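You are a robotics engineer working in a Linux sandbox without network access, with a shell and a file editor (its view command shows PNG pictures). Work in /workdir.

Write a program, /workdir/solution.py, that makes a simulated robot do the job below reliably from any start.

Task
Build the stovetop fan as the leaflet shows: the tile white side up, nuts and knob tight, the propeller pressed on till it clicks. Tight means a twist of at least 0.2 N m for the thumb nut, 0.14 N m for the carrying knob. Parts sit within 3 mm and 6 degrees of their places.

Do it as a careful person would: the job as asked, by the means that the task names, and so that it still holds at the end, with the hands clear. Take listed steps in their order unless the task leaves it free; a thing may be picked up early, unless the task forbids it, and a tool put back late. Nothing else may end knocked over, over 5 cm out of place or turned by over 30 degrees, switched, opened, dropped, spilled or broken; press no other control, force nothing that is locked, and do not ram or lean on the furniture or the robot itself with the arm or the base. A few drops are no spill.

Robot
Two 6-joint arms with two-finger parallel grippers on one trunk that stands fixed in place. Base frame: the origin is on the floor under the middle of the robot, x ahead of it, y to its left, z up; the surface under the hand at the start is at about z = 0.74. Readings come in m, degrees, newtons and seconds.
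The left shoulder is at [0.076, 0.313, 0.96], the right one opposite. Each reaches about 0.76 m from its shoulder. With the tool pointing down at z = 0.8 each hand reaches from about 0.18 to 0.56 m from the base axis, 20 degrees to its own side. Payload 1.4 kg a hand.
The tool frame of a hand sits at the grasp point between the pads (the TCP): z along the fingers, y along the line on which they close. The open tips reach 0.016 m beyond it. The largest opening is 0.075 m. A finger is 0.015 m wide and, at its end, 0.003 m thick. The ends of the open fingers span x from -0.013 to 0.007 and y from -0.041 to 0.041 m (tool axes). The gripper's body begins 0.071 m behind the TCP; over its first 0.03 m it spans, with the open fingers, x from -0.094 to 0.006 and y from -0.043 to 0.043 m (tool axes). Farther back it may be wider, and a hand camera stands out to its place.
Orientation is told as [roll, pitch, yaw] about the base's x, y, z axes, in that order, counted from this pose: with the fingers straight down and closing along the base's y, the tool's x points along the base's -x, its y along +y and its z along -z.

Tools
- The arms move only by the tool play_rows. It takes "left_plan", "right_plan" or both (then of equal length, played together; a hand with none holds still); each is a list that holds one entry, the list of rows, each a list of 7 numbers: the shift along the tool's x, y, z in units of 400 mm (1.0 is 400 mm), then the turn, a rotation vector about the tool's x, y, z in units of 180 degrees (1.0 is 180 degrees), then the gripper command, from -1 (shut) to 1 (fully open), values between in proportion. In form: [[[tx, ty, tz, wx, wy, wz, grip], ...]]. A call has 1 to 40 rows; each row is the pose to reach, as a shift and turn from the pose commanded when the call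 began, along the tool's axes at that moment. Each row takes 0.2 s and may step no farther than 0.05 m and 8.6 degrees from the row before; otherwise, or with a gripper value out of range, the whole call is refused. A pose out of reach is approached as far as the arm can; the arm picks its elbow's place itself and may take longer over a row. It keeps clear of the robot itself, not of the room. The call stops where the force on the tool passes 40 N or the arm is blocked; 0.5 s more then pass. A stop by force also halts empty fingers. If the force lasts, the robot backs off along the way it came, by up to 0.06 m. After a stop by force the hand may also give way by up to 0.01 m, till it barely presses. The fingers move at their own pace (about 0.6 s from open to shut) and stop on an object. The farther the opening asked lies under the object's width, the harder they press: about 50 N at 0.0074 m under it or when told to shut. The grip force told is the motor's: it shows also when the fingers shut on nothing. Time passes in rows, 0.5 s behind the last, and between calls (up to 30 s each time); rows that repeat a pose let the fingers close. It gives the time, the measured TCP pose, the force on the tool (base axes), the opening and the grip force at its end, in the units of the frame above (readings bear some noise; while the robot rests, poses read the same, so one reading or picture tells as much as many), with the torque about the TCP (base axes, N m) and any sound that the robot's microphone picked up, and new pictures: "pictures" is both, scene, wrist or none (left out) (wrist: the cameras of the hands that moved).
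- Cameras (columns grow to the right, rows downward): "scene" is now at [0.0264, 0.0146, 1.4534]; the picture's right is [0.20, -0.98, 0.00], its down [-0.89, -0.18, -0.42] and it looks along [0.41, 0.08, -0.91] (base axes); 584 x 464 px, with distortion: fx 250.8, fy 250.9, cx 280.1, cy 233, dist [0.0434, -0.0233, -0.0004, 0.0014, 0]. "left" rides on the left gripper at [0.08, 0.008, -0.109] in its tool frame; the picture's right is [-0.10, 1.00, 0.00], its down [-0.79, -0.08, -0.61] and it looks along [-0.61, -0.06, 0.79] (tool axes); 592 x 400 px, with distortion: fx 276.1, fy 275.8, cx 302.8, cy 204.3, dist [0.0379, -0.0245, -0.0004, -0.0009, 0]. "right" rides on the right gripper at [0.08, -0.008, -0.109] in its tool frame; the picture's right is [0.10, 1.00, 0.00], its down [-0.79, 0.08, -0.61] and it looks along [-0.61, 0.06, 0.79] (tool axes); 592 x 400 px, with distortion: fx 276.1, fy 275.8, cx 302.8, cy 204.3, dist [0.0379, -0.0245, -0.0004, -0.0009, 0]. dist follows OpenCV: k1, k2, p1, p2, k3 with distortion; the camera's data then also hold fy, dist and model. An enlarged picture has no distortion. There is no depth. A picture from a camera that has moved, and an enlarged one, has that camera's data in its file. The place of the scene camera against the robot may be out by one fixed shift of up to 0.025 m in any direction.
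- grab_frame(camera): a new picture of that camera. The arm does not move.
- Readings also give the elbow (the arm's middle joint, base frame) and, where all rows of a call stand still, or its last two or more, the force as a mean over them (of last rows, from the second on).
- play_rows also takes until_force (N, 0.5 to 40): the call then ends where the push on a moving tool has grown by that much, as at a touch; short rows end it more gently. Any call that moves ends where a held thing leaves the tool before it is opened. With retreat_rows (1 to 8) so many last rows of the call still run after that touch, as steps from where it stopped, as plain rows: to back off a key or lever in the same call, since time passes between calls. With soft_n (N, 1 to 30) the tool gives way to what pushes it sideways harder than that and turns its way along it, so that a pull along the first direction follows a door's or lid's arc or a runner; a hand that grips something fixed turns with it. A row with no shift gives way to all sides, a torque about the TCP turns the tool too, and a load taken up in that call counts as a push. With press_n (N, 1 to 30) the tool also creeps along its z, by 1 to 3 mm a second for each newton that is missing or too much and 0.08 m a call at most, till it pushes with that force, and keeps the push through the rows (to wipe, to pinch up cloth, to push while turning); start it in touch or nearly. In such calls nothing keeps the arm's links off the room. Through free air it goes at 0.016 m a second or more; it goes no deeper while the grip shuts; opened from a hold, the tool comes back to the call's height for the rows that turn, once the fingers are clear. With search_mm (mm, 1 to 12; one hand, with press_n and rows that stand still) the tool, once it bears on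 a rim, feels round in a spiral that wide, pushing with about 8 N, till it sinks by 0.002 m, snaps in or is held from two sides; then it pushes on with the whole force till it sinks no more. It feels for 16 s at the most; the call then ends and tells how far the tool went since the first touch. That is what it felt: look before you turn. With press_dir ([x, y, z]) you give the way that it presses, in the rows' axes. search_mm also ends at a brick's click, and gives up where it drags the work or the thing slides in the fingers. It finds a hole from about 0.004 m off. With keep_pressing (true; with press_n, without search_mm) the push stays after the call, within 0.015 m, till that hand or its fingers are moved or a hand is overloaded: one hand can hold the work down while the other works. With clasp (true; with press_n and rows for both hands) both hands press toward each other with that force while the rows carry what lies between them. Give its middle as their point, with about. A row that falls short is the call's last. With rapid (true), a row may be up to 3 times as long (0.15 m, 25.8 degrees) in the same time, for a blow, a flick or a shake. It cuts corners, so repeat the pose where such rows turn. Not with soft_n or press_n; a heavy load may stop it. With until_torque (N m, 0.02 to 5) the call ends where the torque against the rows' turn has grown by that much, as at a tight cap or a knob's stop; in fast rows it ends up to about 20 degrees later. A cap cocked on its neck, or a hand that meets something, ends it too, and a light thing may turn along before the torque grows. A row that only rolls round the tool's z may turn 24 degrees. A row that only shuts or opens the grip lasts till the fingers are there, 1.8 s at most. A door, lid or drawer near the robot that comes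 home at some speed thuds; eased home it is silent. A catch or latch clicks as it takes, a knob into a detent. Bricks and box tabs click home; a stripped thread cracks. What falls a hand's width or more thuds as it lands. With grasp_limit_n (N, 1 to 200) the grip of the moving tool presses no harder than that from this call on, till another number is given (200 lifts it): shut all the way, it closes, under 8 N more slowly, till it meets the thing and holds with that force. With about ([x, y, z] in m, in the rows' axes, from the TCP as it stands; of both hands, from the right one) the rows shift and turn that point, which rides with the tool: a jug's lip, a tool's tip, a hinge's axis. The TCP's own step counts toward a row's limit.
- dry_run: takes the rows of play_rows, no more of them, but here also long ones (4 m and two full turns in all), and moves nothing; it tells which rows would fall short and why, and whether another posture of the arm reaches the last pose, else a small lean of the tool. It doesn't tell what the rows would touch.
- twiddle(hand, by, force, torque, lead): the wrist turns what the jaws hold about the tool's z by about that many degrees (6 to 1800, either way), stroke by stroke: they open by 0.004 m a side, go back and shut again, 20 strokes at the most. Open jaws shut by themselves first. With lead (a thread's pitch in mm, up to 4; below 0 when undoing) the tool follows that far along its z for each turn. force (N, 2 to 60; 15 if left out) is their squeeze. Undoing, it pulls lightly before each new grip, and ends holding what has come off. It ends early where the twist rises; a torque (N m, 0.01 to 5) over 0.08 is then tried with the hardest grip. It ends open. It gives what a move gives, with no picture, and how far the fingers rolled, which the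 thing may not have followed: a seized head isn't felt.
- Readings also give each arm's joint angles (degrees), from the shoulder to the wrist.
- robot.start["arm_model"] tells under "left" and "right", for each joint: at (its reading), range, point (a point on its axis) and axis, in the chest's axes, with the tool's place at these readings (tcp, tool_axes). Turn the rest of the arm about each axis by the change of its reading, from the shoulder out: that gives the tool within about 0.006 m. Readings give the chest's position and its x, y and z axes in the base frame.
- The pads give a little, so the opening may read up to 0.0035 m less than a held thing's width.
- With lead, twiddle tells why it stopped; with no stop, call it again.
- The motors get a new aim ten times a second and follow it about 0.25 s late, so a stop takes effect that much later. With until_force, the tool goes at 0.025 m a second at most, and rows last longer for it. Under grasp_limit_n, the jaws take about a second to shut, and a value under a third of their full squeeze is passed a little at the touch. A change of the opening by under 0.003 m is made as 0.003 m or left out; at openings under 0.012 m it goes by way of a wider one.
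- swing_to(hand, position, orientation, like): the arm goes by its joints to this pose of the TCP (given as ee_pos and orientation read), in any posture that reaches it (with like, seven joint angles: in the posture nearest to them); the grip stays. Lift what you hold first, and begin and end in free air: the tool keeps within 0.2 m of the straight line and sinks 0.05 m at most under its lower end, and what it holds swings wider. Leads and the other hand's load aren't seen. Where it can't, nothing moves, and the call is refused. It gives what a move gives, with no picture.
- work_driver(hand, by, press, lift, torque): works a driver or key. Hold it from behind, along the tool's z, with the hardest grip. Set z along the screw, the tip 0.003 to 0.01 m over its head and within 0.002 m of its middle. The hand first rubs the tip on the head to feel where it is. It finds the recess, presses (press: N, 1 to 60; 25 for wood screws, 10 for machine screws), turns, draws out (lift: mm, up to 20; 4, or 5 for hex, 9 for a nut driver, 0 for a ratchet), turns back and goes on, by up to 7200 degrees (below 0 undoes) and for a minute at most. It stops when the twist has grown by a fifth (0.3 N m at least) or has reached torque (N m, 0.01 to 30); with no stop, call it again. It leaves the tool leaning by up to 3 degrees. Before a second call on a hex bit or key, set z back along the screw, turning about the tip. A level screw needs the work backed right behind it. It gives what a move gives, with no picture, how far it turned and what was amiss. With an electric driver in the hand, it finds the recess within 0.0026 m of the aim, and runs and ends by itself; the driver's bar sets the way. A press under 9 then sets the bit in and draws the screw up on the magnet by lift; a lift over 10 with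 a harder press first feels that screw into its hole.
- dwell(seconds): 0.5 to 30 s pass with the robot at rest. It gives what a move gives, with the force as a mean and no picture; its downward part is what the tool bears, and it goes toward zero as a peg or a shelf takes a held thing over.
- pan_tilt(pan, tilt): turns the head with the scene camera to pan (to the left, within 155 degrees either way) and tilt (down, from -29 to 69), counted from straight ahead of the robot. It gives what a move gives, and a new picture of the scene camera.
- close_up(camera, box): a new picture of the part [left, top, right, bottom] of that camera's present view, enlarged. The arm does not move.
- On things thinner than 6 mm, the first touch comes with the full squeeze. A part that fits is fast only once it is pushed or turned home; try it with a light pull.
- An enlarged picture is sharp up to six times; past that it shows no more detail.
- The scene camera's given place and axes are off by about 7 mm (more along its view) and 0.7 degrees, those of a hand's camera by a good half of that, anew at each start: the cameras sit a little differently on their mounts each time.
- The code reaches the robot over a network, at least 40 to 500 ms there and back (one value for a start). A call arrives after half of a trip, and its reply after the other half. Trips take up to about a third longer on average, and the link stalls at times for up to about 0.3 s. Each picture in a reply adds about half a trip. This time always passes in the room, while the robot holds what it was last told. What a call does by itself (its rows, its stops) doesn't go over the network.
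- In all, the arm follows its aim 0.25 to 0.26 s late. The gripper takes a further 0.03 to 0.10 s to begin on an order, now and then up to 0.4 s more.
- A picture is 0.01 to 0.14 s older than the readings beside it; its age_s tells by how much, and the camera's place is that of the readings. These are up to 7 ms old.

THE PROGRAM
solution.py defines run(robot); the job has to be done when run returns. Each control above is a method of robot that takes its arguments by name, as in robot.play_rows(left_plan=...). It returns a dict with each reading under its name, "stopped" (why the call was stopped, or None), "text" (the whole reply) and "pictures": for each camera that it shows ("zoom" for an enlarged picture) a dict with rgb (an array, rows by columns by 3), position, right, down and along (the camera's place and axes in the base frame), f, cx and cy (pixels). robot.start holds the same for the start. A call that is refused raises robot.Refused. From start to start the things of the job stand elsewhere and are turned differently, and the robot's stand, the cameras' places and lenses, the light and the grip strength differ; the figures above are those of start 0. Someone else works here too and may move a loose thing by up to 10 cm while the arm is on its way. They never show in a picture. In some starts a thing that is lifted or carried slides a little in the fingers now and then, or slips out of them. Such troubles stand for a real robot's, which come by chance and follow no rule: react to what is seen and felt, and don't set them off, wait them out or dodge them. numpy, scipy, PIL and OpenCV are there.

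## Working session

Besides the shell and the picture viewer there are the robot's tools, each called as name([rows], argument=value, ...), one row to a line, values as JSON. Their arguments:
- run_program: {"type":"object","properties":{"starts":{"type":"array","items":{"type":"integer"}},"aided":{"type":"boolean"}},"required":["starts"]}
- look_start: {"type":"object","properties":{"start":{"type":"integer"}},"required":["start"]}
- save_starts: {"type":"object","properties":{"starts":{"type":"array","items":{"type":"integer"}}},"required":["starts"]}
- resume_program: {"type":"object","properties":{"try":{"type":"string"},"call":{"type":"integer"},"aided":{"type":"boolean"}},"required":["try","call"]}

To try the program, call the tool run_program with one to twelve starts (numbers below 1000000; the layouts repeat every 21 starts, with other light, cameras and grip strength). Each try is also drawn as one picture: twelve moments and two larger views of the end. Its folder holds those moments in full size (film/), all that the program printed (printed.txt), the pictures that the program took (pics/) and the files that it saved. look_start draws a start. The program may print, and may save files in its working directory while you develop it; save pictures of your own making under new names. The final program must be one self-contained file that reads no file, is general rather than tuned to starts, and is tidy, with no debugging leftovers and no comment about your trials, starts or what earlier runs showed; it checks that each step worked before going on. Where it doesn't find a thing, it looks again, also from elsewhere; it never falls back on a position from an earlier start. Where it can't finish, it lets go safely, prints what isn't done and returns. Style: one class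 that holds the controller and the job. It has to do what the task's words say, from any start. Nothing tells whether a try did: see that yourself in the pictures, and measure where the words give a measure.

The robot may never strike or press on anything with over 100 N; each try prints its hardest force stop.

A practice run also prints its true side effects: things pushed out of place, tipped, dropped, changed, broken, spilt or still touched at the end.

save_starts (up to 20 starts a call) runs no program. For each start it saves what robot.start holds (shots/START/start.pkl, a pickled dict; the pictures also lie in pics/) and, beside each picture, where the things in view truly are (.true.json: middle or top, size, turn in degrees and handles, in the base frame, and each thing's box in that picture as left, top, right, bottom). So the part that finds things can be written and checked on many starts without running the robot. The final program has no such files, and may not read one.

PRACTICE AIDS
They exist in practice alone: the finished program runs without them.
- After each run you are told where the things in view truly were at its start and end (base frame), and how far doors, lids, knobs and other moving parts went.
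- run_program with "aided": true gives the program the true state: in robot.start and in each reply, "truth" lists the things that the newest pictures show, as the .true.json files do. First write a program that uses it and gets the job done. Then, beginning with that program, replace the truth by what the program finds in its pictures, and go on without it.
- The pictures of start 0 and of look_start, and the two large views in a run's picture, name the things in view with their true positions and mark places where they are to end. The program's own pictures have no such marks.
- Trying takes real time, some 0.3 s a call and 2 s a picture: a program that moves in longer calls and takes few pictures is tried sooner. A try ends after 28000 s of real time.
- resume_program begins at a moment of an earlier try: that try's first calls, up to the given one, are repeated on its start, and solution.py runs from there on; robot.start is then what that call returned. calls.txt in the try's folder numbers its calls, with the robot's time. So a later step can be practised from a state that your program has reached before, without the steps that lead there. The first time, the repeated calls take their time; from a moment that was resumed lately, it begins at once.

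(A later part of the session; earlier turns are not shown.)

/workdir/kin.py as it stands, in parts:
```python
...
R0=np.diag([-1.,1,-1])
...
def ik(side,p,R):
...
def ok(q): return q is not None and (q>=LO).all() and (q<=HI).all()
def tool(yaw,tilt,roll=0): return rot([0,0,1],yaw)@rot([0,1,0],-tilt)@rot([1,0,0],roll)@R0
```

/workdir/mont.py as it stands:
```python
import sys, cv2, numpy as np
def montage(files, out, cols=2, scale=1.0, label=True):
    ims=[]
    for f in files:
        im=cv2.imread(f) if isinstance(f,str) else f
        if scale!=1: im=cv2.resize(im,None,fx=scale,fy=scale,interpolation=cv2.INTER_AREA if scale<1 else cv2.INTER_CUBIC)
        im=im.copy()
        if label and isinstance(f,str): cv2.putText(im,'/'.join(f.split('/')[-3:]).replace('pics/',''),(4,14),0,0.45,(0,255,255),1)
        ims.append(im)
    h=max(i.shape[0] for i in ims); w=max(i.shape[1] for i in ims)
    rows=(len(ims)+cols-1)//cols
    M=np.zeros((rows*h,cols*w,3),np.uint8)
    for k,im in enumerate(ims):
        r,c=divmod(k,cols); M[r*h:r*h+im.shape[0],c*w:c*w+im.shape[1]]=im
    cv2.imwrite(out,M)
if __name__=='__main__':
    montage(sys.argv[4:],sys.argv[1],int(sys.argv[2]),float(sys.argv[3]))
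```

```bash
cd /workdir; ls runs; cat runs/004*/printed.txt | cut -c1-220
```

```text
001_start0
004_start8
/workdir/runs/004_start8 ['.link', 'solution.py', 'printed.txt', 'pics'] True 2 ['Refused', 'start']
time: 1.5
left_ee_pos: [0.3229, 0.1232, 0.9215]
left_orientation: [-0.4, 0.7, -31.9]
left_ft_force: [-3.1, 2.2, -0.4]
left_wrist_torque: [-0.02, 0.04, -0.03]
left_width: 0.0749
left_grasp_force: 0.1
left_joint angles: [33.5, 21.2, 0.0, 92.8, 66.7, 89.6, 1.6]
left_elbow: [0.1559, 0.2357, 1.2062]
right_ee_pos: [0.2553, -0.4717, 0.9769]
right_orientation: [0.0, 0.4, -0.7]
right_ft_force: [0.4, -0.3, 0.0]
right_wrist_torque: [-0.01, -0.01, 0.0]
right_width: 0.0749
right_grasp_force: 0.1
right_joint angles: [-35.6, 5.3, 0.0, 99.9, 75.2, 90.2, -34.9]
right_elbow: [0.0959, -0.3261, 1.223]
chest position: [-0.0001, 0.0001, 0.9601]
chest axes: [[1.0, -0.0001, 0.0], [0.0001, 1.0, 0.0], [0.0, 0.0, 1.0]]
head pan, tilt: [2.0, 57.9]
swing t=1.5 real=0.8 err [-7.1  3.2  1.5] [ 0.   0.8 -1.9] F [-3.1, 2.2, -0.4] [-0.02, 0.04, -0.03] [33.5, 21.2, 0.0, 92.8, 66.7, 89.6, 1.6] None
dwell t=3.1 real=1.6 err [-6.9  1.9  1.8] [-0.1  0.6 -0.9] F [-1.8, 1.8, -0.5] [0.02, 0.08, -0.03] [33.5, 21.2, 0.0, 92.7, 66.6, 89.6, 2.6] None
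time: 3.1
left_ee_pos: [0.3231, 0.1219, 0.9218]
left_orientation: [-0.4, 0.5, -30.9]
left_ft_force: [-1.8, 1.8, -0.5]
left_mean force: [-2.95, 1.75, -0.56]
left_wrist_torque: [0.02, 0.08, -0.03]
left_width: 0.0749
left_grasp_force: 0.0
left_joint angles: [33.5, 21.2, 0.0, 92.7, 66.6, 89.6, 2.6]
left_elbow: [0.1559, 0.2357, 1.2062]
right_ee_pos: [0.2555, -0.4716, 0.9769]
right_orientation: [0.0, 0.4, -0.7]
right_ft_force: [0.6, 0.0, 0.2]
right_mean force: [0.1, 0.0, 0.06]
right_wrist_torque: [-0.03, 0.03, -0.01]
right_width: 0.0749
right_grasp_force: 0.0
right_joint angles: [-35.6, 5.3, 0.0, 99.9, 75.2, 90.2, -34.9]
right_elbow: [0.0959, -0.3261, 1.223]
chest position: [-0.0001, 0.0001, 0.9601]
chest axes: [[1.0, 0.0, 0.0], [0.0, 1.0, 0.0], [0.0, 0.0, 1.0]]
head pan, tilt: [2.0, 57.9]
mv [0. 0. 0.] (0, 0, 0) t=3.9 real=2.0 err [-6.8  1.9  1.8] [-0.1  0.6 -0.9] F [-2.4, 1.4, -0.9] [-0.03, 0.05, -0.03] [33.5, 21.2, 0.0, 92.6, 66.6, 89.6, 2.6] None
time: 3.9
left_ee_pos: [0.3232, 0.1219, 0.9218]
left_orientation: [-0.4, 0.5, -30.9]
left_ft_force: [-2.4, 1.4, -0.9]
left_mean force: [-2.99, 1.73, -0.61]
left_wrist_torque: [-0.03, 0.05, -0.03]
left_width: 0.0749
left_grasp_force: 0.0
left_joint angles: [33.5, 21.2, 0.0, 92.6, 66.6, 89.6, 2.6]
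left_elbow: [0.1559, 0.2357, 1.2062]
right_ee_pos: [0.2555, -0.4716, 0.9769]
right_orientation: [0.0, 0.4, -0.7]
right_ft_force: [0.3, 0.3, 0.1]
right_mean force: [0.24, 0.22, 0.1]
right_wrist_torque: [0.0, -0.01, 0.0]
right_width: 0.0749
right_grasp_force: 0.1
right_joint angles: [-35.6, 5.3, 0.0, 99.9, 75.2, 90.2, -34.9]
right_elbow: [0.0959, -0.3261, 1.223]
left joints allow a turn about the tool's z of: [120.0, -120.0]
chest position: [-0.0001, 0.0001, 0.9601]
chest axes: [[1.0, 0.0, 0.0], [0.0, 1.0, 0.0], [0.0, 0.0, 1.0]]
head pan, tilt: [2.0, 57.9]
mv [1. 0. 0.] (0, 0, 0) t=4.7 real=2.4 err [-7.   1.8  2.3] [-0.1  0.5 -0.9] F [-3.6, 1.9, -1.5] [-0.03, 0.08, -0.01] [33.5, 21.2, 0.0, 92.5, 66.6, 89.6, 2.6] None
mv [1. 0. 0.] (0, 0, 0) t=5.5 real=2.7 err [-6.6  0.7  3. ] [-0.2  0.4 -0.9] F [-3.8, 1.8, -1.4] [0.03, 0.02, -0.02] [33.5, 21.4, 0.0, 92.1, 66.7, 89.6, 2.6] None
mv [1. 0. 0.] (0, 0, 0) t=6.3 real=3.4 err [-7.5  0.7  2.6] [-0.2  0.4 -0.9] F [-2.9, 1.9, -1.0] [-0.02, 0.02, -0.03] [33.5, 21.5, 0.0, 92.1, 66.7, 89.6, 2.6] None
mv [1. 0. 0.] (0, 0, 0) t=7.1 real=3.8 err [-7.3 -0.1  2.9] [-0.3  0.3 -0.9] F [-3.4, 1.2, -0.7] [-0.02, 0.03, -0.01] [33.4, 21.7, 0.0, 91.7, 66.7, 89.6, 2.6] None
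mv [1. 0. 0.] (0, 0, 0) t=7.8 real=4.2 err [-7.2 -0.1  2.9] [-0.3  0.3 -0.8] F [-3.6, 1.8, -0.5] [-0.03, 0.04, 0.02] [33.3, 21.8, 0.0, 91.5, 66.7, 89.6, 2.6] None
mv [1. 0. 0.] (0, 0, 0) t=8.6 real=4.6 err [-6.6 -0.7  3.2] [-0.4  0.1 -0.7] F [-3.3, 2.5, -0.3] [0.02, 0.01, 0.01] [33.3, 22.0, 0.0, 91.2, 66.7, 89.6, 2.6] None
mv [-1.  0.  0.] (0, 0, 0) t=9.4 real=5.0 err [-5.5 -0.7  3.2] [-0.4  0.1 -0.7] F [-3.3, 2.1, -1.3] [0.02, 0.03, -0.05] [33.3, 22.0, 0.0, 91.2, 66.7, 89.6, 2.6] None
mv [-1.  0.  0.] (0, 0, 0) t=10.2 real=5.4 err [-4.4 -0.7  3.2] [-0.4  0.1 -0.7] F [-1.8, 0.9, -0.6] [-0.06, 0.03, -0.03] [33.3, 22.0, 0.0, 91.2, 66.7, 89.6, 2.6] None
mv [-1.  0.  0.] (0, 0, 0) t=11.0 real=5.8 err [-3.4 -0.7  3.3] [-0.4  0.1 -0.7] F [-1.2, 0.9, 0.5] [0.01, 0.0, -0.03] [33.3, 22.0, 0.0, 91.2, 66.7, 89.6, 2.6] None
mv [-1.  0.  0.] (0, 0, 0) t=11.8 real=6.5 err [-2.4 -0.8  3.3] [-0.4  0.  -0.7] F [-2.1, 0.5, 0.3] [0.02, 0.02, -0.05] [33.3, 22.0, 0.0, 91.2, 66.6, 89.6, 2.6] None
mv [-1.  0.  0.] (0, 0, 0) t=12.6 real=7.0 err [-1.4 -0.9  3.3] [-0.4  0.  -0.7] F [0.1, -0.6, 0.6] [-0.03, 0.05, -0.01] [33.3, 22.0, 0.0, 91.2, 66.6, 89.6, 2.6] None
mv [-1.  0.  0.] (0, 0, 0) t=13.4 real=7.5 err [-0.6 -1.1  3.3] [-0.4  0.  -0.7] F [0.3, -0.5, 0.3] [-0.03, 0.02, -0.04] [33.3, 22.0, 0.0, 91.2, 66.6, 89.6, 2.6] None
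mv [0. 1. 0.] (0, 0, 0) t=14.2 real=8.0 err [-0.5 -1.9  3.2] [-0.4  0.  -0.7] F [1.1, -1.0, 1.3] [-0.03, 0.02, -0.04] [33.3, 22.0, 0.0, 91.2, 66.6, 89.6, 2.6] None
mv [0. 1. 0.] (0, 0, 0) t=15.0 real=8.4 err [-0.4 -2.6  3.2] [-0.4  0.  -0.6] F [0.2, -0.9, 0.9] [-0.01, -0.01, -0.04] [33.2, 22.0, 0.0, 91.2, 66.6, 89.6, 2.6] None
mv [0. 1. 0.] (0, 0, 0) t=15.8 real=8.9 err [-0.5 -3.4  3. ] [-0.4  0.1 -0.6] F [1.5, -1.4, 1.6] [0.03, 0.01, 0.01] [33.2, 22.0, 0.0, 91.3, 66.6, 89.6, 2.6] None
mv [0. 1. 0.] (0, 0, 0) t=16.6 real=9.4 err [-1.1 -3.3  1.7] [-0.3  0.3 -0.6] F [1.0, -2.3, 0.7] [-0.02, 0.1, 0.0] [33.1, 22.0, 0.0, 91.6, 66.5, 89.6, 2.6] None
mv [0. 1. 0.] (0, 0, 0) t=17.4 real=10.1 err [-1.6 -3.2  0.9] [-0.2  0.4 -0.5] F [0.7, -2.3, 1.6] [0.0, 0.05, 0.0] [33.1, 22.0, 0.0, 91.9, 66.4, 89.6, 2.6] None
mv [0. 1. 0.] (0, 0, 0) t=18.2 real=10.5 err [-1.3 -3.4  0.2] [-0.2  0.5 -0.3] F [2.6, -1.8, 0.6] [0.0, 0.07, 0.01] [32.9, 22.0, 0.0, 91.9, 66.4, 89.6, 2.5] None
mv [ 0. -1.  0.] (0, 0, 0) t=18.9 real=11.0 err [-1.3 -2.4  0.2] [-0.2  0.5 -0.3] F [1.6, -1.0, 0.2] [-0.01, 0.04, -0.02] [32.9, 22.0, 0.0, 91.9, 66.4, 89.6, 2.6] None
mv [ 0. -1.  0.] (0, 0, 0) t=19.7 real=11.5 err [-1.4 -1.4  0.2] [-0.2  0.5 -0.3] F [1.1, -0.9, 0.6] [0.02, 0.03, 0.0] [32.9, 22.0, 0.0, 91.9, 66.4, 89.6, 2.6] None
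mv [ 0. -1.  0.] (0, 0, 0) t=20.5 real=12.0 err [-1.5 -0.6  0.2] [-0.2  0.5 -0.4] F [0.2, -0.7, -0.1] [-0.04, 0.03, -0.01] [32.9, 22.0, 0.0, 91.9, 66.4, 89.6, 2.6] None
mv [ 0. -1.  0.] (0, 0, 0) t=21.3 real=12.5 err [-1.8  0.   0.1] [-0.2  0.5 -0.4] F [-0.1, 0.2, -0.5] [-0.01, 0.0, -0.08] [33.0, 22.0, 0.0, 91.9, 66.4, 89.6, 2.6] None
mv [ 0. -1.  0.] (0, 0, 0) t=22.1 real=13.0 err [-2.2  0.5  0.1] [-0.2  0.5 -0.5] F [-0.7, 1.4, -0.5] [-0.04, 0.03, -0.05] [33.1, 22.0, 0.0, 91.9, 66.4, 89.6, 2.6] None
mv [ 0. -1.  0.] (0, 0, 0) t=22.9 real=13.6 err [-2.1  1.2  0.6] [-0.2  0.5 -0.6] F [0.3, 0.5, 0.0] [-0.03, 0.04, -0.06] [33.2, 22.0, 0.0, 91.9, 66.4, 89.6, 2.6] None
mv [0. 0. 1.] (0, 0, 0) t=23.7 real=14.0 err [-2.1  1.1 -0.4] [-0.2  0.5 -0.6] F [-1.1, 0.2, -0.4] [-0.03, 0.02, -0.06] [33.2, 22.0, 0.0, 91.9, 66.4, 89.6, 2.6] None
mv [0. 0. 1.] (0, 0, 0) t=24.5 real=14.4 err [-2.2  1.1 -1.4] [-0.2  0.5 -0.6] F [-0.7, 1.1, 0.3] [-0.04, 0.03, -0.02] [33.2, 22.0, 0.0, 91.9, 66.4, 89.6, 2.6] None
mv [0. 0. 1.] (0, 0, 0) t=25.3 real=14.9 err [-2.2  1.1 -2.3] [-0.2  0.5 -0.6] F [-1.1, 0.8, -0.6] [-0.02, 0.0, -0.02] [33.2, 22.0, 0.0, 91.9, 66.4, 89.6, 2.6] None
mv [0. 0. 1.] (0, 0, 0) t=26.1 real=15.4 err [-2.2  1.3 -3.2] [-0.2  0.5 -0.5] F [-1.4, 2.0, -1.7] [-0.02, -0.01, -0.03] [33.2, 22.0, 0.0, 91.8, 66.5, 89.6, 2.6] None
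mv [0. 0. 1.] (0, 0, 0) t=26.9 real=15.9 err [-2.2  1.4 -4.1] [-0.1  0.5 -0.5] F [-1.1, 1.3, -1.8] [-0.03, 0.0, -0.05] [33.1, 22.0, 0.0, 91.8, 66.5, 89.6, 2.6] None
mv [0. 0. 1.] (0, 0, 0) t=27.7 real=16.4 err [-2.1  1.3 -4.4] [-0.1  0.5 -0.5] F [-1.3, 1.7, -0.8] [-0.04, -0.05, -0.01] [33.1, 22.0, 0.0, 91.6, 66.7, 89.6, 2.6] None
mv [ 0.  0. -1.] (0, 0, 0) t=28.5 real=17.1 err [-1.9  1.3 -3.4] [-0.2  0.5 -0.5] F [-1.6, 0.8, -0.9] [-0.03, 0.02, -0.03] [33.1, 22.0, 0.0, 91.6, 66.7, 89.6, 2.6] None
mv [ 0.  0. -1.] (0, 0, 0) t=29.3 real=17.6 err [-1.8  1.2 -2.3] [-0.2  0.5 -0.5] F [-1.7, 1.9, -0.9] [-0.07, 0.01, -0.04] [33.1, 22.0, 0.0, 91.6, 66.7, 89.6, 2.6] None
mv [ 0.  0. -1.] (0, 0, 0) t=30.1 real=18.0 err [-1.6  1.  -1.4] [-0.2  0.4 -0.5] F [-1.8, 1.5, -0.3] [0.0, 0.04, -0.01] [33.1, 22.0, 0.0, 91.6, 66.6, 89.6, 2.6] None
mv [ 0.  0. -1.] (0, 0, 0) t=30.9 real=18.5 err [-1.7  0.8 -0.4] [-0.2  0.4 -0.6] F [-0.7, -0.5, 0.0] [-0.02, 0.06, -0.04] [33.2, 22.0, 0.0, 91.6, 66.6, 89.6, 2.6] None
mv [ 0.  0. -1.] (0, 0, 0) t=31.6 real=19.0 err [-1.6  0.8  0.6] [-0.2  0.4 -0.6] F [-0.8, 1.0, -1.0] [-0.01, 0.0, -0.03] [33.2, 22.0, 0.0, 91.6, 66.6, 89.6, 2.6] None
mv [ 0.  0. -1.] (0, 0, 0) t=32.4 real=19.4 err [-1.6  0.7  1.6] [-0.2  0.4 -0.6] F [-0.1, 0.2, 0.5] [0.04, -0.01, -0.04] [33.2, 22.0, 0.0, 91.6, 66.6, 89.6, 2.6] None
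mv [30.  0.  0.] (0, 0, 0) t=33.6 real=20.1 err [-3.2 -4.1  2.2] [-0.9 -0.8  0.5] F [-3.7, 1.0, -1.2] [-0.05, 0.0, 0.02] [31.4, 26.7, 0.0, 84.5, 67.8, 89.7, 1.9] None
mv [-30.   0.   0.] (0, 0, 0) t=34.8 real=21.0 err [-0.1  1.2 -3.6] [ 0.4  1.4 -0.6] F [3.4, -0.8, 1.1] [-0.01, -0.02, -0.05] [33.0, 23.6, 0.0, 90.8, 67.0, 89.6, 2.4] None
mv [ 0. 30.  0.] (0, 0, 0) t=36.0 real=21.8 err [-2.6 -4.  -3.6] [0.4 1.4 0.7] F [3.2, -2.0, 1.1] [0.0, 0.05, 0.05] [29.7, 20.3, 0.0, 95.3, 65.8, 89.7, 0.4] None
mv [  0. -30.   0.] (0, 0, 0) t=37.2 real=22.6 err [-1.7  1.4  2.2] [-0.6 -0.3 -0.7] F [-3.5, 2.3, -1.6] [-0.04, 0.02, -0.04] [33.1, 21.1, 0.0, 92.5, 65.7, 89.6, 2.4] None
mv [ 0.  0. 30.] (0, 0, 0) t=38.4 real=23.4 err [ 0.2  0.9 -3.8] [-0.4  0.  -0.4] F [-0.8, 0.9, -1.2] [-0.06, -0.02, -0.04] [33.0, 21.2, 0.0, 87.0, 71.6, 89.6, 2.6] None
mv [  0.   0. -30.] (0, 0, 0) t=39.6 real=24.2 err [-0.1  0.6  9.3] [-0.7 -0.4 -0.4] F [0.4, 1.0, 1.1] [-0.02, 0.03, -0.01] [33.1, 21.2, 0.0, 90.8, 67.3, 89.6, 2.7] None
dwell t=42.2 real=25.7 err [ 1.5 -0.6  8.3] [-0.9 -0.7 -0.4] F [0.1, 0.1, 1.3] [0.0, 0.03, -0.02] [33.1, 21.2, 0.0, 90.9, 66.7, 89.6, 2.7] None
mv [0. 0. 0.] [1. 0. 0.] t=43.0 real=26.1 err [1.7 0.2 6.6] [-1.4 -0.7 -0.3] F [-0.8, 1.3, 1.4] [-0.03, 0.09, -0.04] [33.1, 21.6, 0.0, 90.9, 66.8, 90.1, 2.8] None
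mv [0. 0. 0.] [1. 0. 0.] t=43.8 real=26.6 err [1.4 0.3 5.6] [-1.8 -0.8 -0.2] F [-1.9, 1.7, 0.0] [-0.01, 0.05, -0.06] [33.4, 21.8, 0.0, 90.8, 66.8, 90.6, 3.2] None
mv [0. 0. 0.] [1. 0. 0.] t=44.6 real=27.0 err [-1.1  1.2  1.8] [-1.3 -0.1 -0.5] F [-3.7, 3.4, -0.5] [-0.06, -0.01, -0.04] [33.9, 22.7, 0.0, 90.6, 67.5, 91.5, 3.4] None
mv [0. 0. 0.] [-1.  0.  0.] t=45.4 real=27.5 err [-0.5  1.2  2. ] [-0.2 -0.1 -0.2] F [-1.0, 1.0, -0.3] [0.02, 0.06, 0.0] [33.9, 22.9, 0.0, 90.4, 67.6, 91.5, 3.7] None
mv [0. 0. 0.] [-1.  0.  0.] t=46.1 real=28.1 err [0.  1.6 2. ] [ 0.7 -0.1 -0. ] F [0.2, -0.5, 0.0] [0.02, 0.01, 0.05] [33.7, 22.8, 0.0, 90.5, 67.6, 91.4, 3.7] None
mv [0. 0. 0.] [-1.  0.  0.] t=46.9 real=28.5 err [1.1 0.4 0.5] [ 1.1 -0.3  0.1] F [1.3, -1.7, 1.3] [0.09, -0.02, 0.05] [33.6, 22.8, 0.0, 90.7, 66.9, 91.1, 3.7] None
mv [0. 0. 0.] [0. 1. 0.] t=47.8 real=29.0 err [ 0.7 -0.7  0.5] [ 0.7 -1.   0.1] F [-0.3, -0.9, -0.3] [-0.01, -0.02, 0.05] [33.5, 22.8, 0.0, 90.7, 66.9, 90.5, 3.6] None
mv [0. 0. 0.] [0. 1. 0.] t=48.6 real=29.4 err [-1.3  1.4  1. ] [ 0.6 -1.   0.5] F [-3.7, 1.4, -1.3] [0.03, -0.06, 0.05] [33.1, 22.9, 0.0, 90.6, 67.7, 90.0, 3.6] None
mv [0. 0. 0.] [0. 1. 0.] t=49.7 real=29.9 err [-1.   0.1  2.3] [ 0.3 -1.5  0.3] F [-3.6, 2.0, -0.4] [0.0, -0.06, 0.05] [33.1, 23.4, 0.0, 89.8, 68.3, 89.4, 3.4] None
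mv [0. 0. 0.] [ 0. -1.  0.] t=50.5 real=30.3 err [-0.6 -0.1  2.3] [ 0.3 -0.5  0.2] F [-0.8, -0.1, -0.4] [0.01, 0.04, 0.04] [33.1, 23.3, 0.0, 89.8, 68.2, 89.4, 3.2] None
mv [0. 0. 0.] [ 0. -1.  0.] t=51.3 real=30.9 err [ 0.3 -0.7  1.7] [0.1 0.1 0.2] F [1.6, -1.2, 1.1] [0.05, 0.02, -0.02] [33.1, 23.3, 0.0, 89.9, 67.8, 89.5, 3.3] None
mv [0. 0. 0.] [ 0. -1.  0.] t=52.1 real=31.4 err [-0.4 -1.  -0.5] [0.2 1.1 0. ] F [1.5, -1.8, 1.0] [-0.04, 0.02, -0.01] [33.3, 23.2, 0.0, 90.5, 67.2, 89.6, 3.3] None
mv [0. 0. 0.] [0. 0. 1.] t=52.9 real=31.9 err [ 0.2 -1.1 -1. ] [ 0.1  0.8 -0.8] F [3.2, -1.2, 0.5] [-0.02, 0.08, -0.04] [33.2, 23.2, 0.0, 90.6, 66.9, 89.6, 3.4] None
mv [0. 0. 0.] [0. 0. 1.] t=53.6 real=32.4 err [-0.3 -1.3 -1.9] [ 0.1  0.8 -1.1] F [3.0, -1.9, 0.5] [-0.01, 0.04, -0.05] [33.2, 23.2, 0.0, 90.8, 66.7, 89.6, 4.0] None
mv [0. 0. 0.] [0. 0. 1.] t=54.4 real=32.8 err [-0.5 -1.7 -2. ] [ 0.1  0.8 -1. ] F [1.9, -1.0, 0.5] [0.02, 0.04, -0.03] [33.1, 23.2, 0.0, 90.8, 66.7, 89.6, 5.1] None
mv [0. 0. 0.] [ 0.  0. -1.] t=55.2 real=33.3 err [-0.5 -2.1 -2. ] [0.1 0.8 0.2] F [2.4, -1.4, -0.3] [-0.04, 0.06, 0.0] [33.1, 23.2, 0.0, 90.8, 66.7, 89.6, 5.3] None
mv [0. 0. 0.] [ 0.  0. -1.] t=56.0 real=33.8 err [-0.7 -2.3 -2. ] [0.1 0.8 0.9] F [2.4, -1.4, 0.1] [0.01, 0.06, 0.03] [33.2, 23.2, 0.0, 90.8, 66.7, 89.6, 5.1] None
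mv [0. 0. 0.] [ 0.  0. -1.] t=56.8 real=34.5 err [-0.8 -2.2 -2. ] [0.1 0.8 1.2] F [2.0, -1.6, 0.9] [-0.01, 0.09, 0.06] [33.3, 23.2, 0.0, 90.8, 66.7, 89.6, 4.5] None
mv [0. 0. 0.] (0, 0, 0) t=57.6 real=35.7 err [-0.8 -2.1 -2. ] [0.1 0.8 1. ] F [2.2, -1.2, -0.4] [-0.01, 0.03, 0.07] [33.3, 23.2, 0.0, 90.9, 66.7, 89.6, 4.3] None
dict_keys(['position', 'right', 'down', 'along', 'f', 'cx', 'cy', 'fy', 'dist', 'model', 'age_s', 'rgb']) {'position': array([0.2645, 0.163 , 1.0295]), 'right': array([ 0.5673,  0.8235, -0.0079]), 'down': array([ 0.661 ,
36.14721179008484
36.54861330986023 2.96 times; it has an f, cx and cy of its own {'position': array([0.2644, 0.163 , 1.0295]), 'right': array([ 0.5673,  0.8235, -0.0079]), 'down': array([ 0.661 , -0.4496,  0.6009]), 'along': array([ 0.49
left hand would fall short: row 2 (row 2: joint 4 at its end (1 is at the shoulder); short by 0.466 m and 0.0 degrees; no clear posture reaches the last pose from here)
```

```bash
cd /workdir; ls runs/004*/pics; python3 mont.py tmp/m.png 2 1 runs/004*/pics/00[1-9]*.png
```

```text
000_left.json
000_left.png
000_right.json
000_right.png
000_scene.json
000_scene.png
075_left.json
075_left.png
075_scene.json
075_scene.png
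076_zoom.json
076_zoom.png
077_zoom.json
077_zoom.png[ WARN:0@0.008] global loadsave.cpp:275 findDecoder imread_('runs/004*/pics/00[1-9]*.png'): can't open/read file: check file path/integrity
Traceback (most recent call last):
  File "/workdir/mont.py", line 17, in <module>
    montage(sys.argv[4:],sys.argv[1],int(sys.argv[2]),float(sys.argv[3]))
    ~~~~~~~^^^^^^^^^^^^^^^^^^^^^^^^^^^^^^^^^^^^^^^^^^^^^^^^^^^^^^^^^^^^^^
  File "/workdir/mont.py", line 7, in montage
    im=im.copy()
       ^^^^^^^
AttributeError: 'NoneType' object has no attribute 'copy'
```

View /workdir/tmp/m.png

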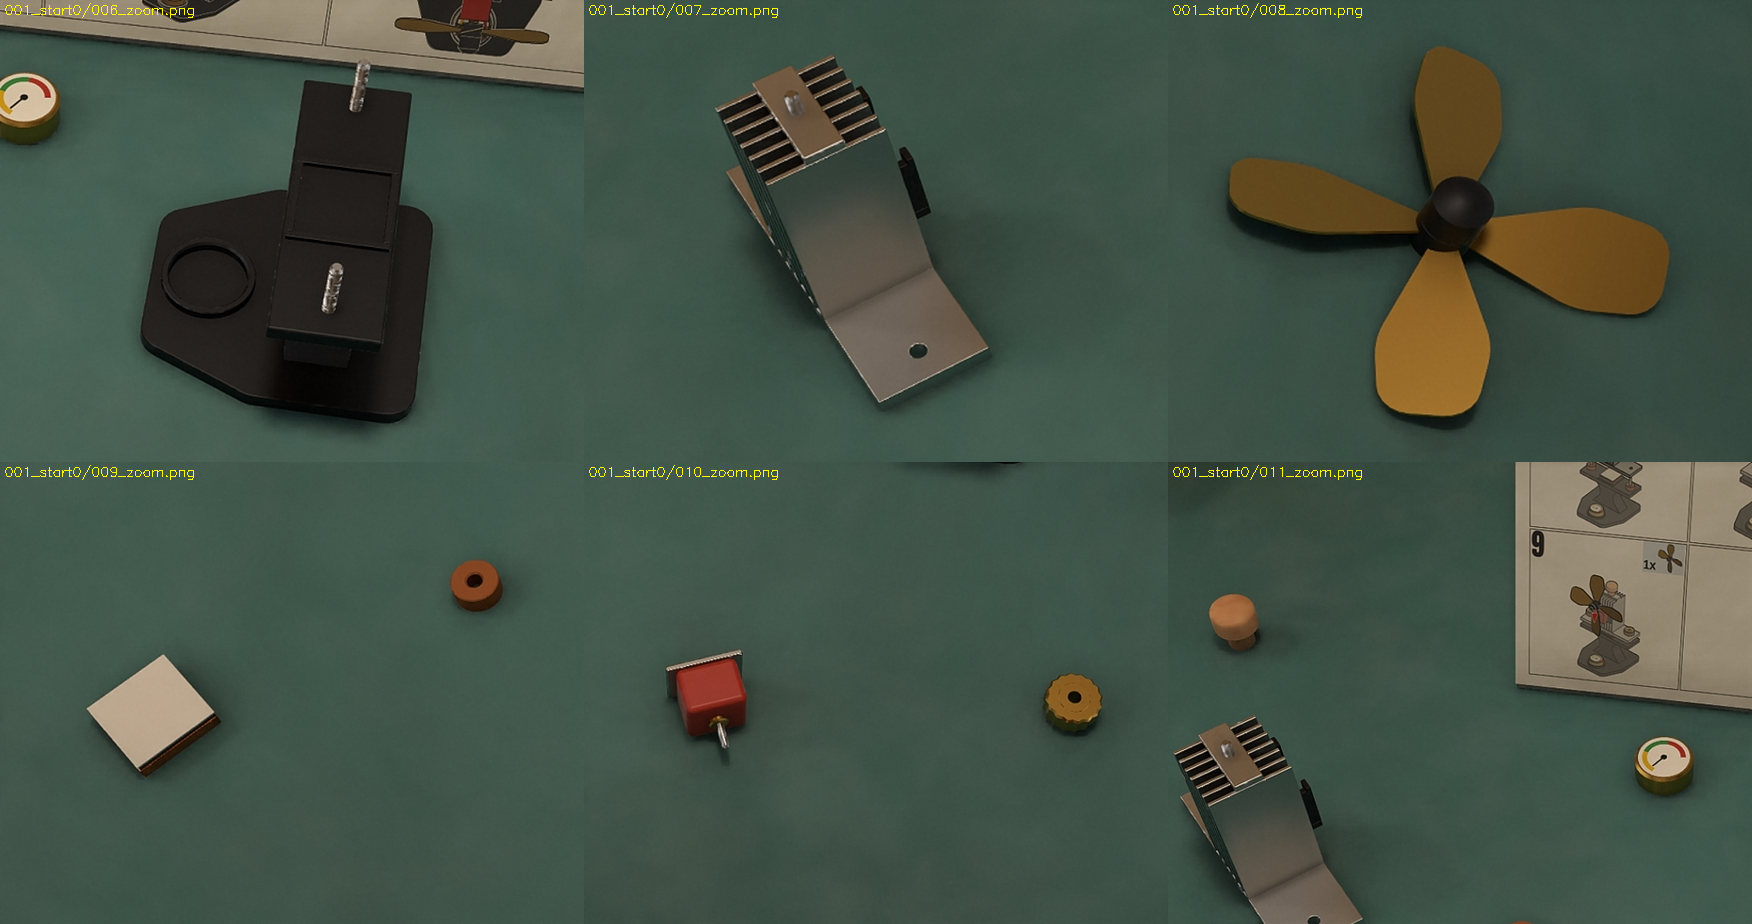

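```bash
cd /workdir; cat > solution.py <<'EOF'
import sys; sys.path.insert(0,'/workdir')
import numpy as np, cv2, pickle, time
from kin import *
def rpy(R): return Rot.from_matrix(R@R0.T).as_euler('xyz',degrees=True)
def run(robot):
    T={}
    for t in robot.start['truth']: T.setdefault(t['name'].split()[-1],[]).append(t)
    log=[]
    def view(h,name,k,yawrel,tilt,dist,size,dz=0):
        t=T[name][k]; c=np.array(t['centre'])+[0,0,dz]; sg=1 if h=='left' else -1
        az=np.degrees(np.arctan2(c[1]-.3*sg,c[0]-.06))+yawrel
        R=tool(az,tilt); cam=np.array([.08,.008*sg,-.109]); al=np.array([-.61,-.06*sg,.79])
        al=al+np.array([.08,0,.06]); al/=np.linalg.norm(al)
        p=c-R@al*dist-R@cam
        if not ok(ik(h,p,R)): print('no ik',name,yawrel,tilt); return
        hi=np.array([p[0],p[1],max(p[2],.90)])
        try:
            if ok(ik(h,hi,R)): robot.swing_to(hand=h,position=list(hi),orientation=list(rpy(R)))
            robot.swing_to(hand=h,position=list(p),orientation=list(rpy(R)))
        except robot.Refused as e: print(e); return
        robot.dwell(seconds=1.0)
        r=robot.grab_frame(camera=h); pic=r['pictures'][h]
        w=size/dist*276*1.15+50
        z=robot.close_up(camera=h,box=[303-w*.74,175-w/2,303+w*.74,175+w/2])
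        log.append(dict(name=name,k=k,h=h,truth=robot.start['truth'],wide=pic,zoom=z['pictures']['zoom']))
        print(len(log)-1,name,h,yawrel,tilt)
        if ok(ik(h,hi,R)): robot.swing_to(hand=h,position=list(hi),orientation=list(rpy(R)))
    def park(h):
        sg=1 if h=='left' else -1
        robot.swing_to(hand=h,position=[.25,.45*sg,.98],orientation=[0,0,0])
    park('left');park('right')
    for yr,tl in ((0,0),(60,0),(-70,0),(0,30),(0,-15)): view('left','foot',0,yr,tl,.27,.17)
    for yr,tl in ((0,0),(70,0),(-70,0),(0,30),(0,-15)): view('left','block',0,yr,tl,.27,.15)
    for n in ('thermometer','tile','spacer','knob'):
        for yr,tl in ((0,0),(20,25)): view('left',n,0,yr,tl,.19,.04)
    park('left')
    for yr,tl in ((0,0),(60,0),(-70,0),(0,30)): view('right','foot',0,yr,tl,.27,.17)
    for yr,tl in ((0,0),(80,0),(-80,0),(0,25),(70,20),(0,-25)): view('right','motor',0,yr,tl,.19,.045)
    for yr,tl in ((0,0),(20,25)): view('right','nut',1,yr,tl,.19,.03)
    for yr,tl in ((0,0),(20,25),(0,-20)): view('right','propeller',0,yr,tl,.22,.13)
    # gripper seen by the other hand
    robot.swing_to(hand='right',position=[.30,-.12,.96],orientation=list(rpy(tool(75,40))))
    for yaw in (-15,-60,-105,-140):
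        robot.swing_to(hand='left',position=[.36,.12,.90],orientation=list(rpy(tool(yaw,0))))
        r=robot.dwell(seconds=1.0)
        g=robot.grab_frame(camera='right')['pictures']['right']
        log.append(dict(name='grip',h='right',wide=g,read={k:v for k,v in r.items() if k.startswith('left')}))
    pickle.dump(log,open('log.pkl','wb'))
EOF
```

```text
(no output)
```

run_program(starts=[9], aided=true)

```text
start 9: the program ran to its end; ended at 174 s after 154 calls; force stops 0; side effects: none; picture: runs/005_start9/film.png
truly, at the start (base frame, m): fan foot middle [0.523, -0.111, 0.791], turned 174.0 degrees; round thermometer middle [0.268, 0.156, 0.747], turned 48.0 degrees; thermo tile middle [0.448, 0.078, 0.745], turned 49.0 degrees; finned block middle [0.499, 0.37, 0.79], turned -145.0 degrees; fan motor middle [0.41, -0.233, 0.755], turned -77.0 degrees; insulating spacer middle [0.409, -0.013, 0.745], turned 26.0 degrees; insulating spacer middle [0.445, 0.162, 0.745], turned -119.0 degrees; thumb nut middle [0.604, -0.277, 0.747], turned 68.0 degrees; thumb nut middle [0.454, -0.399, 0.747], turned 133.0 degrees; carrying knob middle [0.607, 0.121, 0.754], turned 156.0 degrees; propeller middle [0.571, -0.43, 0.755], turned -89.0 degrees
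truly, at the end (base frame, m): fan foot middle [0.523, -0.111, 0.791], turned 174.0 degrees; round thermometer middle [0.268, 0.156, 0.747], turned 48.0 degrees; thermo tile middle [0.448, 0.078, 0.745], turned 49.0 degrees; finned block middle [0.499, 0.37, 0.79], turned -145.0 degrees; insulating spacer middle [0.409, -0.013, 0.745], turned 26.0 degrees; insulating spacer middle [0.445, 0.162, 0.745], turned -119.0 degrees; thumb nut middle [0.604, -0.277, 0.747], turned 68.0 degrees; carrying knob middle [0.607, 0.121, 0.754], turned 156.0 degrees; propeller middle [0.571, -0.43, 0.755], turned -89.0 degrees
no ik foot 0 0
no ik foot 60 0
no ik foot -70 0
0 foot left 0 30
no ik foot 0 -15
1 block left 0 0
2 block left 70 0
3 block left -70 0
4 block left 0 30
no ik block 0 -15
5 thermometer left 0 0
it found no way there; nothing moved
6 tile left 0 0
7 tile left 20 25
8 spacer left 0 0
9 spacer left 20 25
no ik knob 0 0
10 knob left 20 25
11 foot right 0 0
no ik foot 60 0
12 foot right -70 0
13 foot right 0 30
14 motor right 0 0
15 motor right 80 0
16 motor right -80 0
17 motor right 0 25
18 motor right 70 20
19 motor right 0 -25
20 nut right 0 0
21 nut right 20 25
no ik propeller 0 0
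22 propeller right 20 25
no ik propeller 0 -20
```

```bash
cd /workdir; python3 - <<'EOF'
import pickle,cv2
from mont import montage
L=pickle.load(open('runs/005_start9/log.pkl','rb'))
def im(i,k='zoom'):
    a=L[i][k]['rgb'][:,:,::-1].copy(); cv2.putText(a,str(i),(4,18),0,.6,(0,255,255),1); return a
montage([im(i) for i in (0,11,12,1,2,3,4,13,22)],'tmp/m.png',3)
montage([im(i) for i in (5,7,9,10,21,14,15,16,18)],'tmp/m2.png',3,0.8)
montage([im(i,'wide') for i in (23,24,25,26)],'tmp/m3.png',2)
EOF
```

```text
(no output)
```

View /workdir/tmp/m.png

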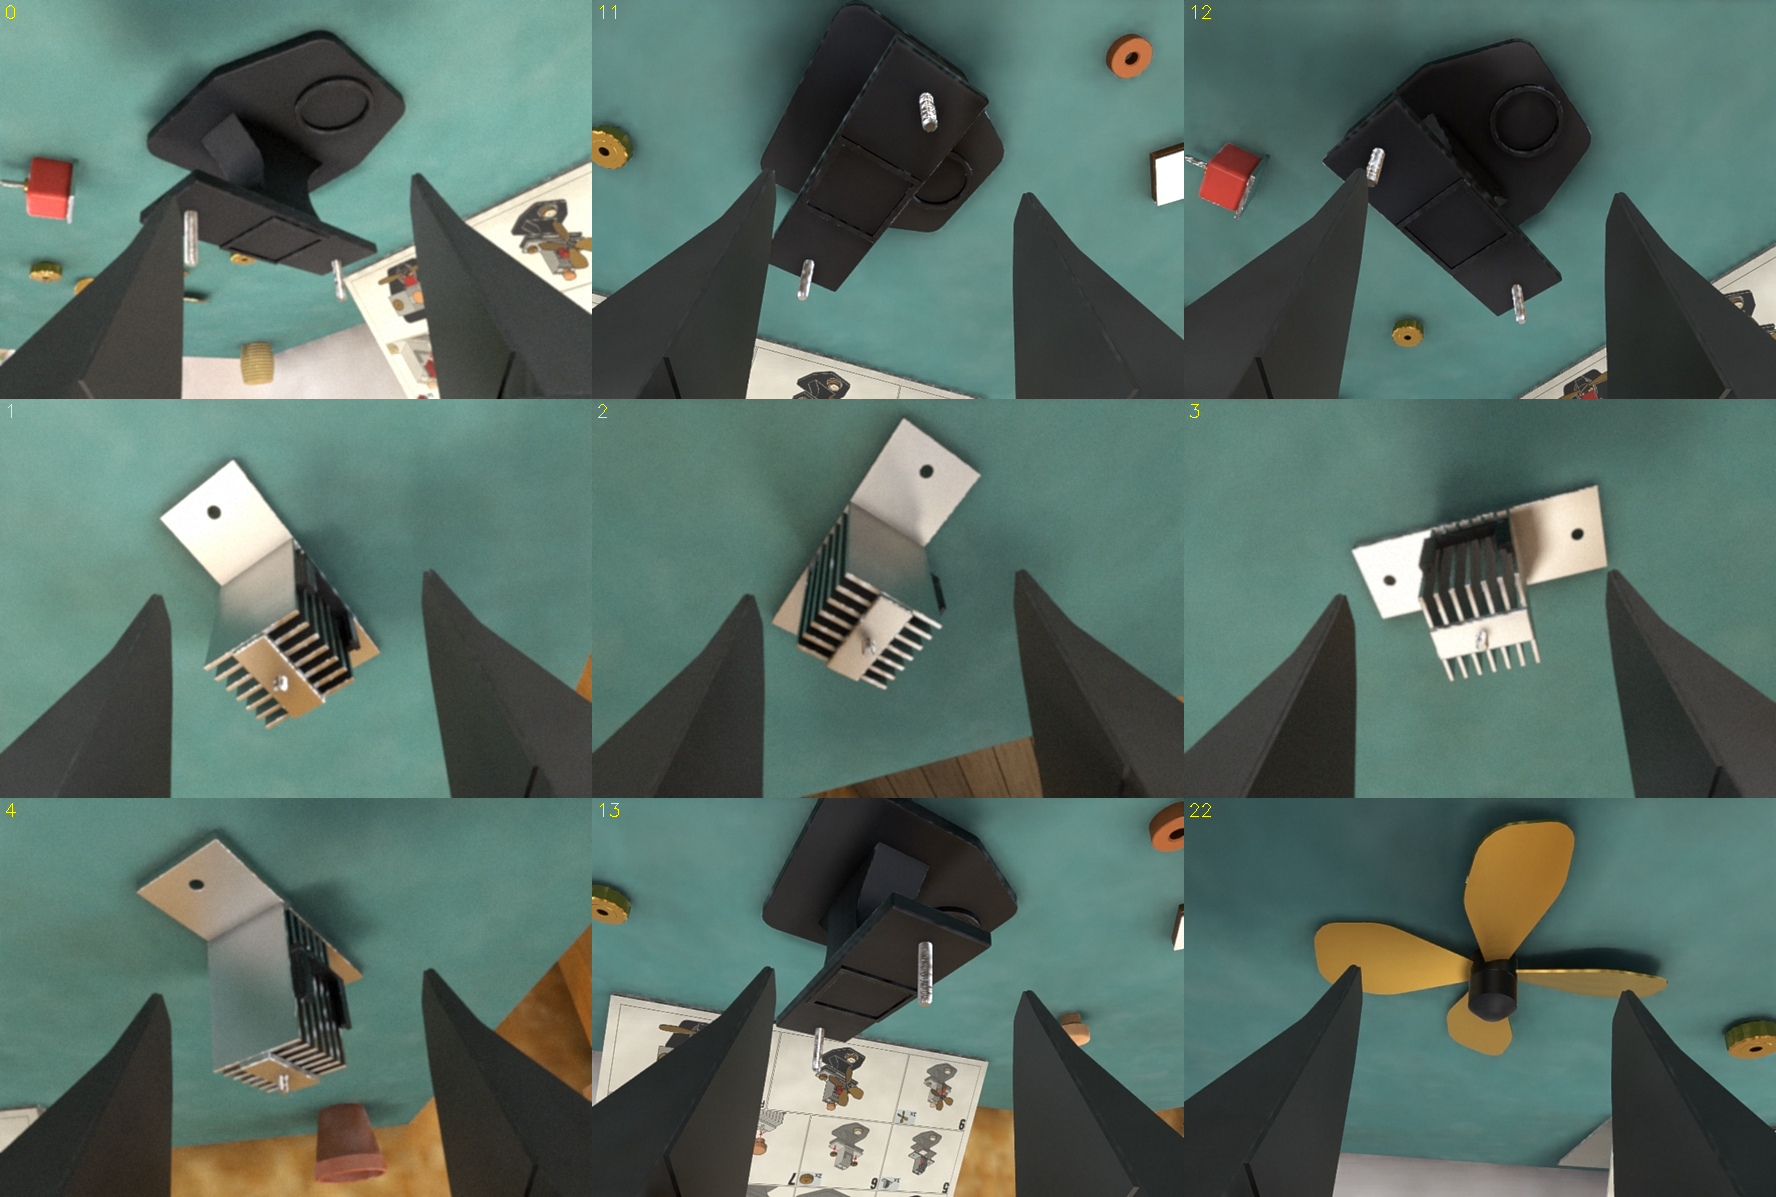

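View /workdir/tmp/m2.png

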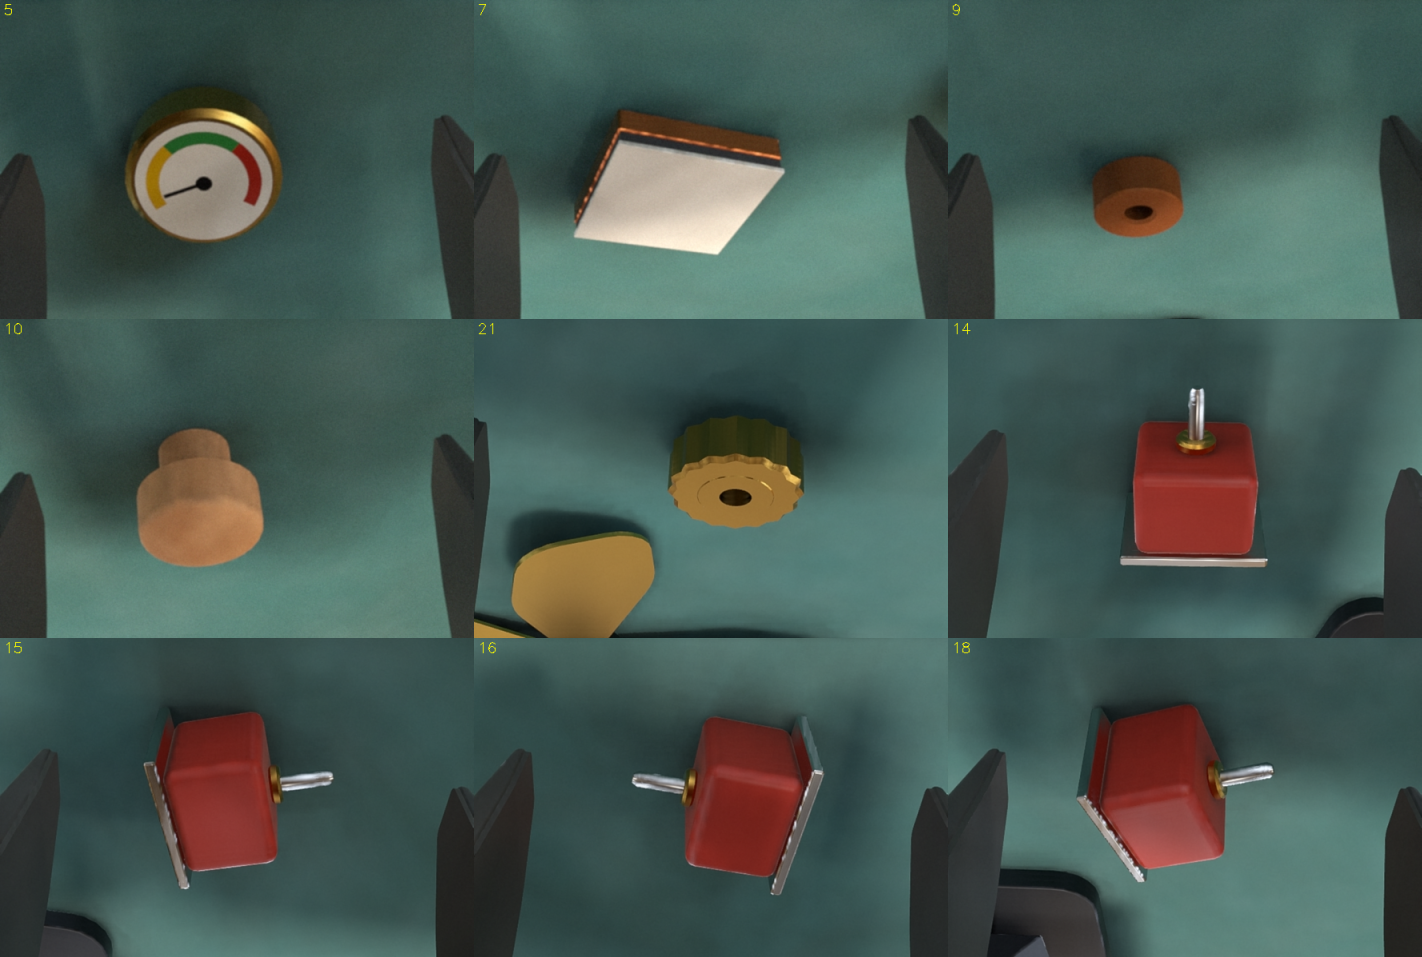

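View /workdir/tmp/m3.png

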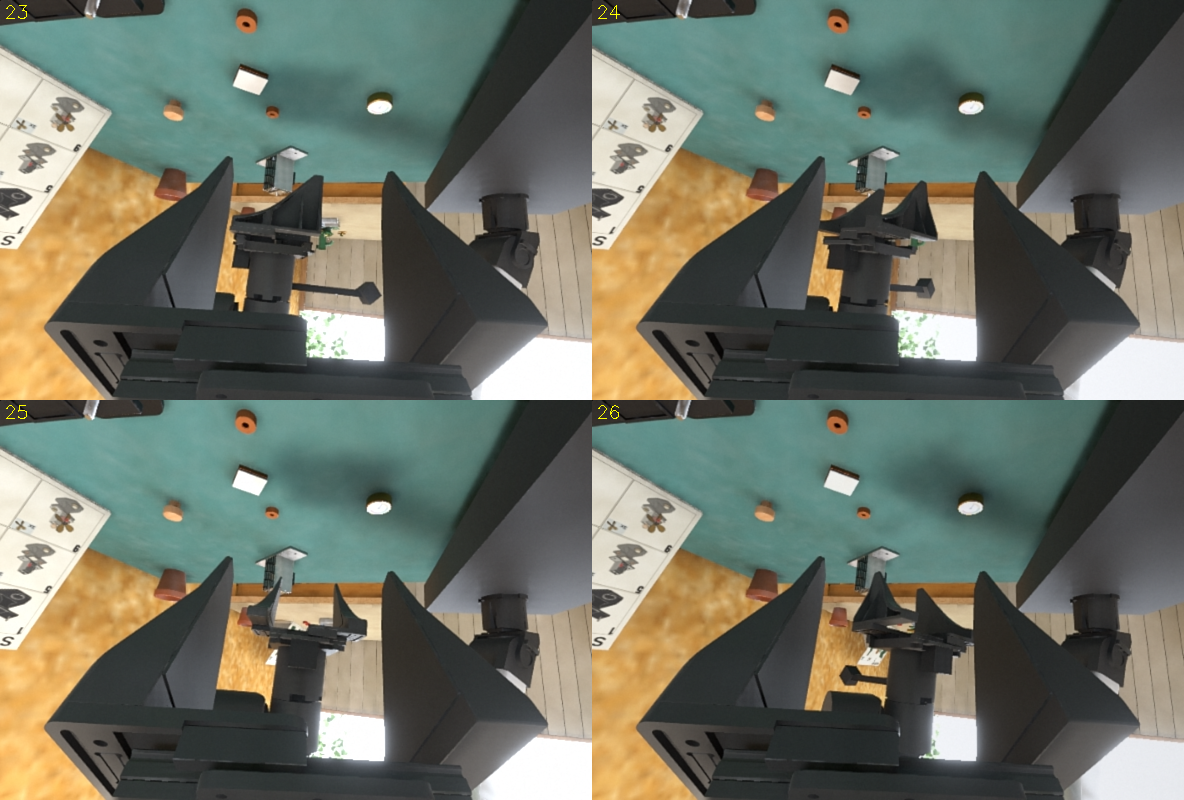

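```bash
cd /workdir; cat > solution.py <<'EOF'
import sys; sys.path.insert(0,'/workdir')
import numpy as np, cv2, pickle, time
from kin import *
def rpy(R): return Rot.from_matrix(R@R0.T).as_euler('xyz',degrees=True)
def proj(pic,X):
    d=X-pic['position']; z=d@pic['along']; return np.array([pic['cx']+pic['f']*(d@pic['right'])/z,pic['cy']+pic['f']*(d@pic['down'])/z]),z
def run(robot):
    T={}
    for t in robot.start['truth']: T.setdefault(t['name'].split()[-1],[]).append(t)
    log=[]
    def zoom(h,pic,c,size):
        u,z=proj(pic,c); w=size/z*pic['f']
        b=np.array([u[0]-w*.74,u[1]-w/2,u[0]+w*.74,u[1]+w/2])
        b=np.clip(b,0,[591,399,591,399])
        return robot.close_up(camera=h,box=list(b))['pictures']['zoom']
    def view(h,name,k,yawrel,tilt,dist,size,dz=0):
        t=T[name][k]; c=np.array(t['centre'])+[0,0,dz]; sg=1 if h=='left' else -1
        az=np.degrees(np.arctan2(c[1]-.3*sg,c[0]-.06))+yawrel
        R=tool(az,tilt); cam=np.array([.08,.008*sg,-.109]); al=np.array([-.61,-.06*sg,.79])
        al=al+np.array([.35,0,.27]); al/=np.linalg.norm(al)
        p=c-R@al*dist-R@cam
        if not ok(ik(h,p,R)): print('no ik',name,yawrel,tilt); return
        hi=np.array([p[0],p[1],max(p[2],.90)])
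        try:
            if ok(ik(h,hi,R)): robot.swing_to(hand=h,position=list(hi),orientation=list(rpy(R)))
            robot.swing_to(hand=h,position=list(p),orientation=list(rpy(R)))
        except robot.Refused as e: print(e); return
        robot.dwell(seconds=1.0)
        r=robot.grab_frame(camera=h); pic=r['pictures'][h]
        log.append(dict(name=name,k=k,h=h,truth=robot.start['truth'],wide=pic,zoom=zoom(h,pic,c,size),zoom2=zoom(h,pic,c+[0,0,.02],size*.55)))
        print(len(log)-1,name,h,yawrel,tilt)
        if ok(ik(h,hi,R)): robot.swing_to(hand=h,position=list(hi),orientation=list(rpy(R)))
    def park(h):
        sg=1 if h=='left' else -1
        robot.swing_to(hand=h,position=[.25,.45*sg,.98],orientation=[0,0,0])
    park('left');park('right')
    for yr,tl in ((0,0),(50,0),(-50,0),(-90,0),(90,0),(0,35),(0,20),(-40,35),(40,35),(-80,20),(0,-15)): view('left','block',0,yr,tl,.24,.16)
    park('left')
    for yr,tl in ((0,0),(60,0),(-60,0),(100,0),(-100,0),(0,35),(0,-20),(40,35),(-40,35)): view('right','foot',0,yr,tl,.26,.19)
    if T['foot'][0]['centre'][0]<.34:
        robot.swing_to(hand='right',position=[.30,-.10,.985],orientation=list(rpy(tool(60,50))))
        for g in (1,-.3):
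          for yaw in (-30,-75,-120,-145):
            robot.swing_to(hand='left',position=[.39,.10,.90],orientation=list(rpy(tool(yaw,0))))
            robot.play_rows(left_plan=[[[0]*6+[g]]*4])
            r=robot.dwell(seconds=1.0)
            pic=robot.grab_frame(camera='right')['pictures']['right']
            R=tool(yaw,0)
            log.append(dict(name='grip',h='right',wide=pic,zoom=zoom('right',pic,np.array([.39,.10,.96])-.02*R[:,0],.19),read={k:v for k,v in r.items() if k.startswith('left')}))
    pickle.dump(log,open('log.pkl','wb'))
EOF
```

```text
(no output)
```

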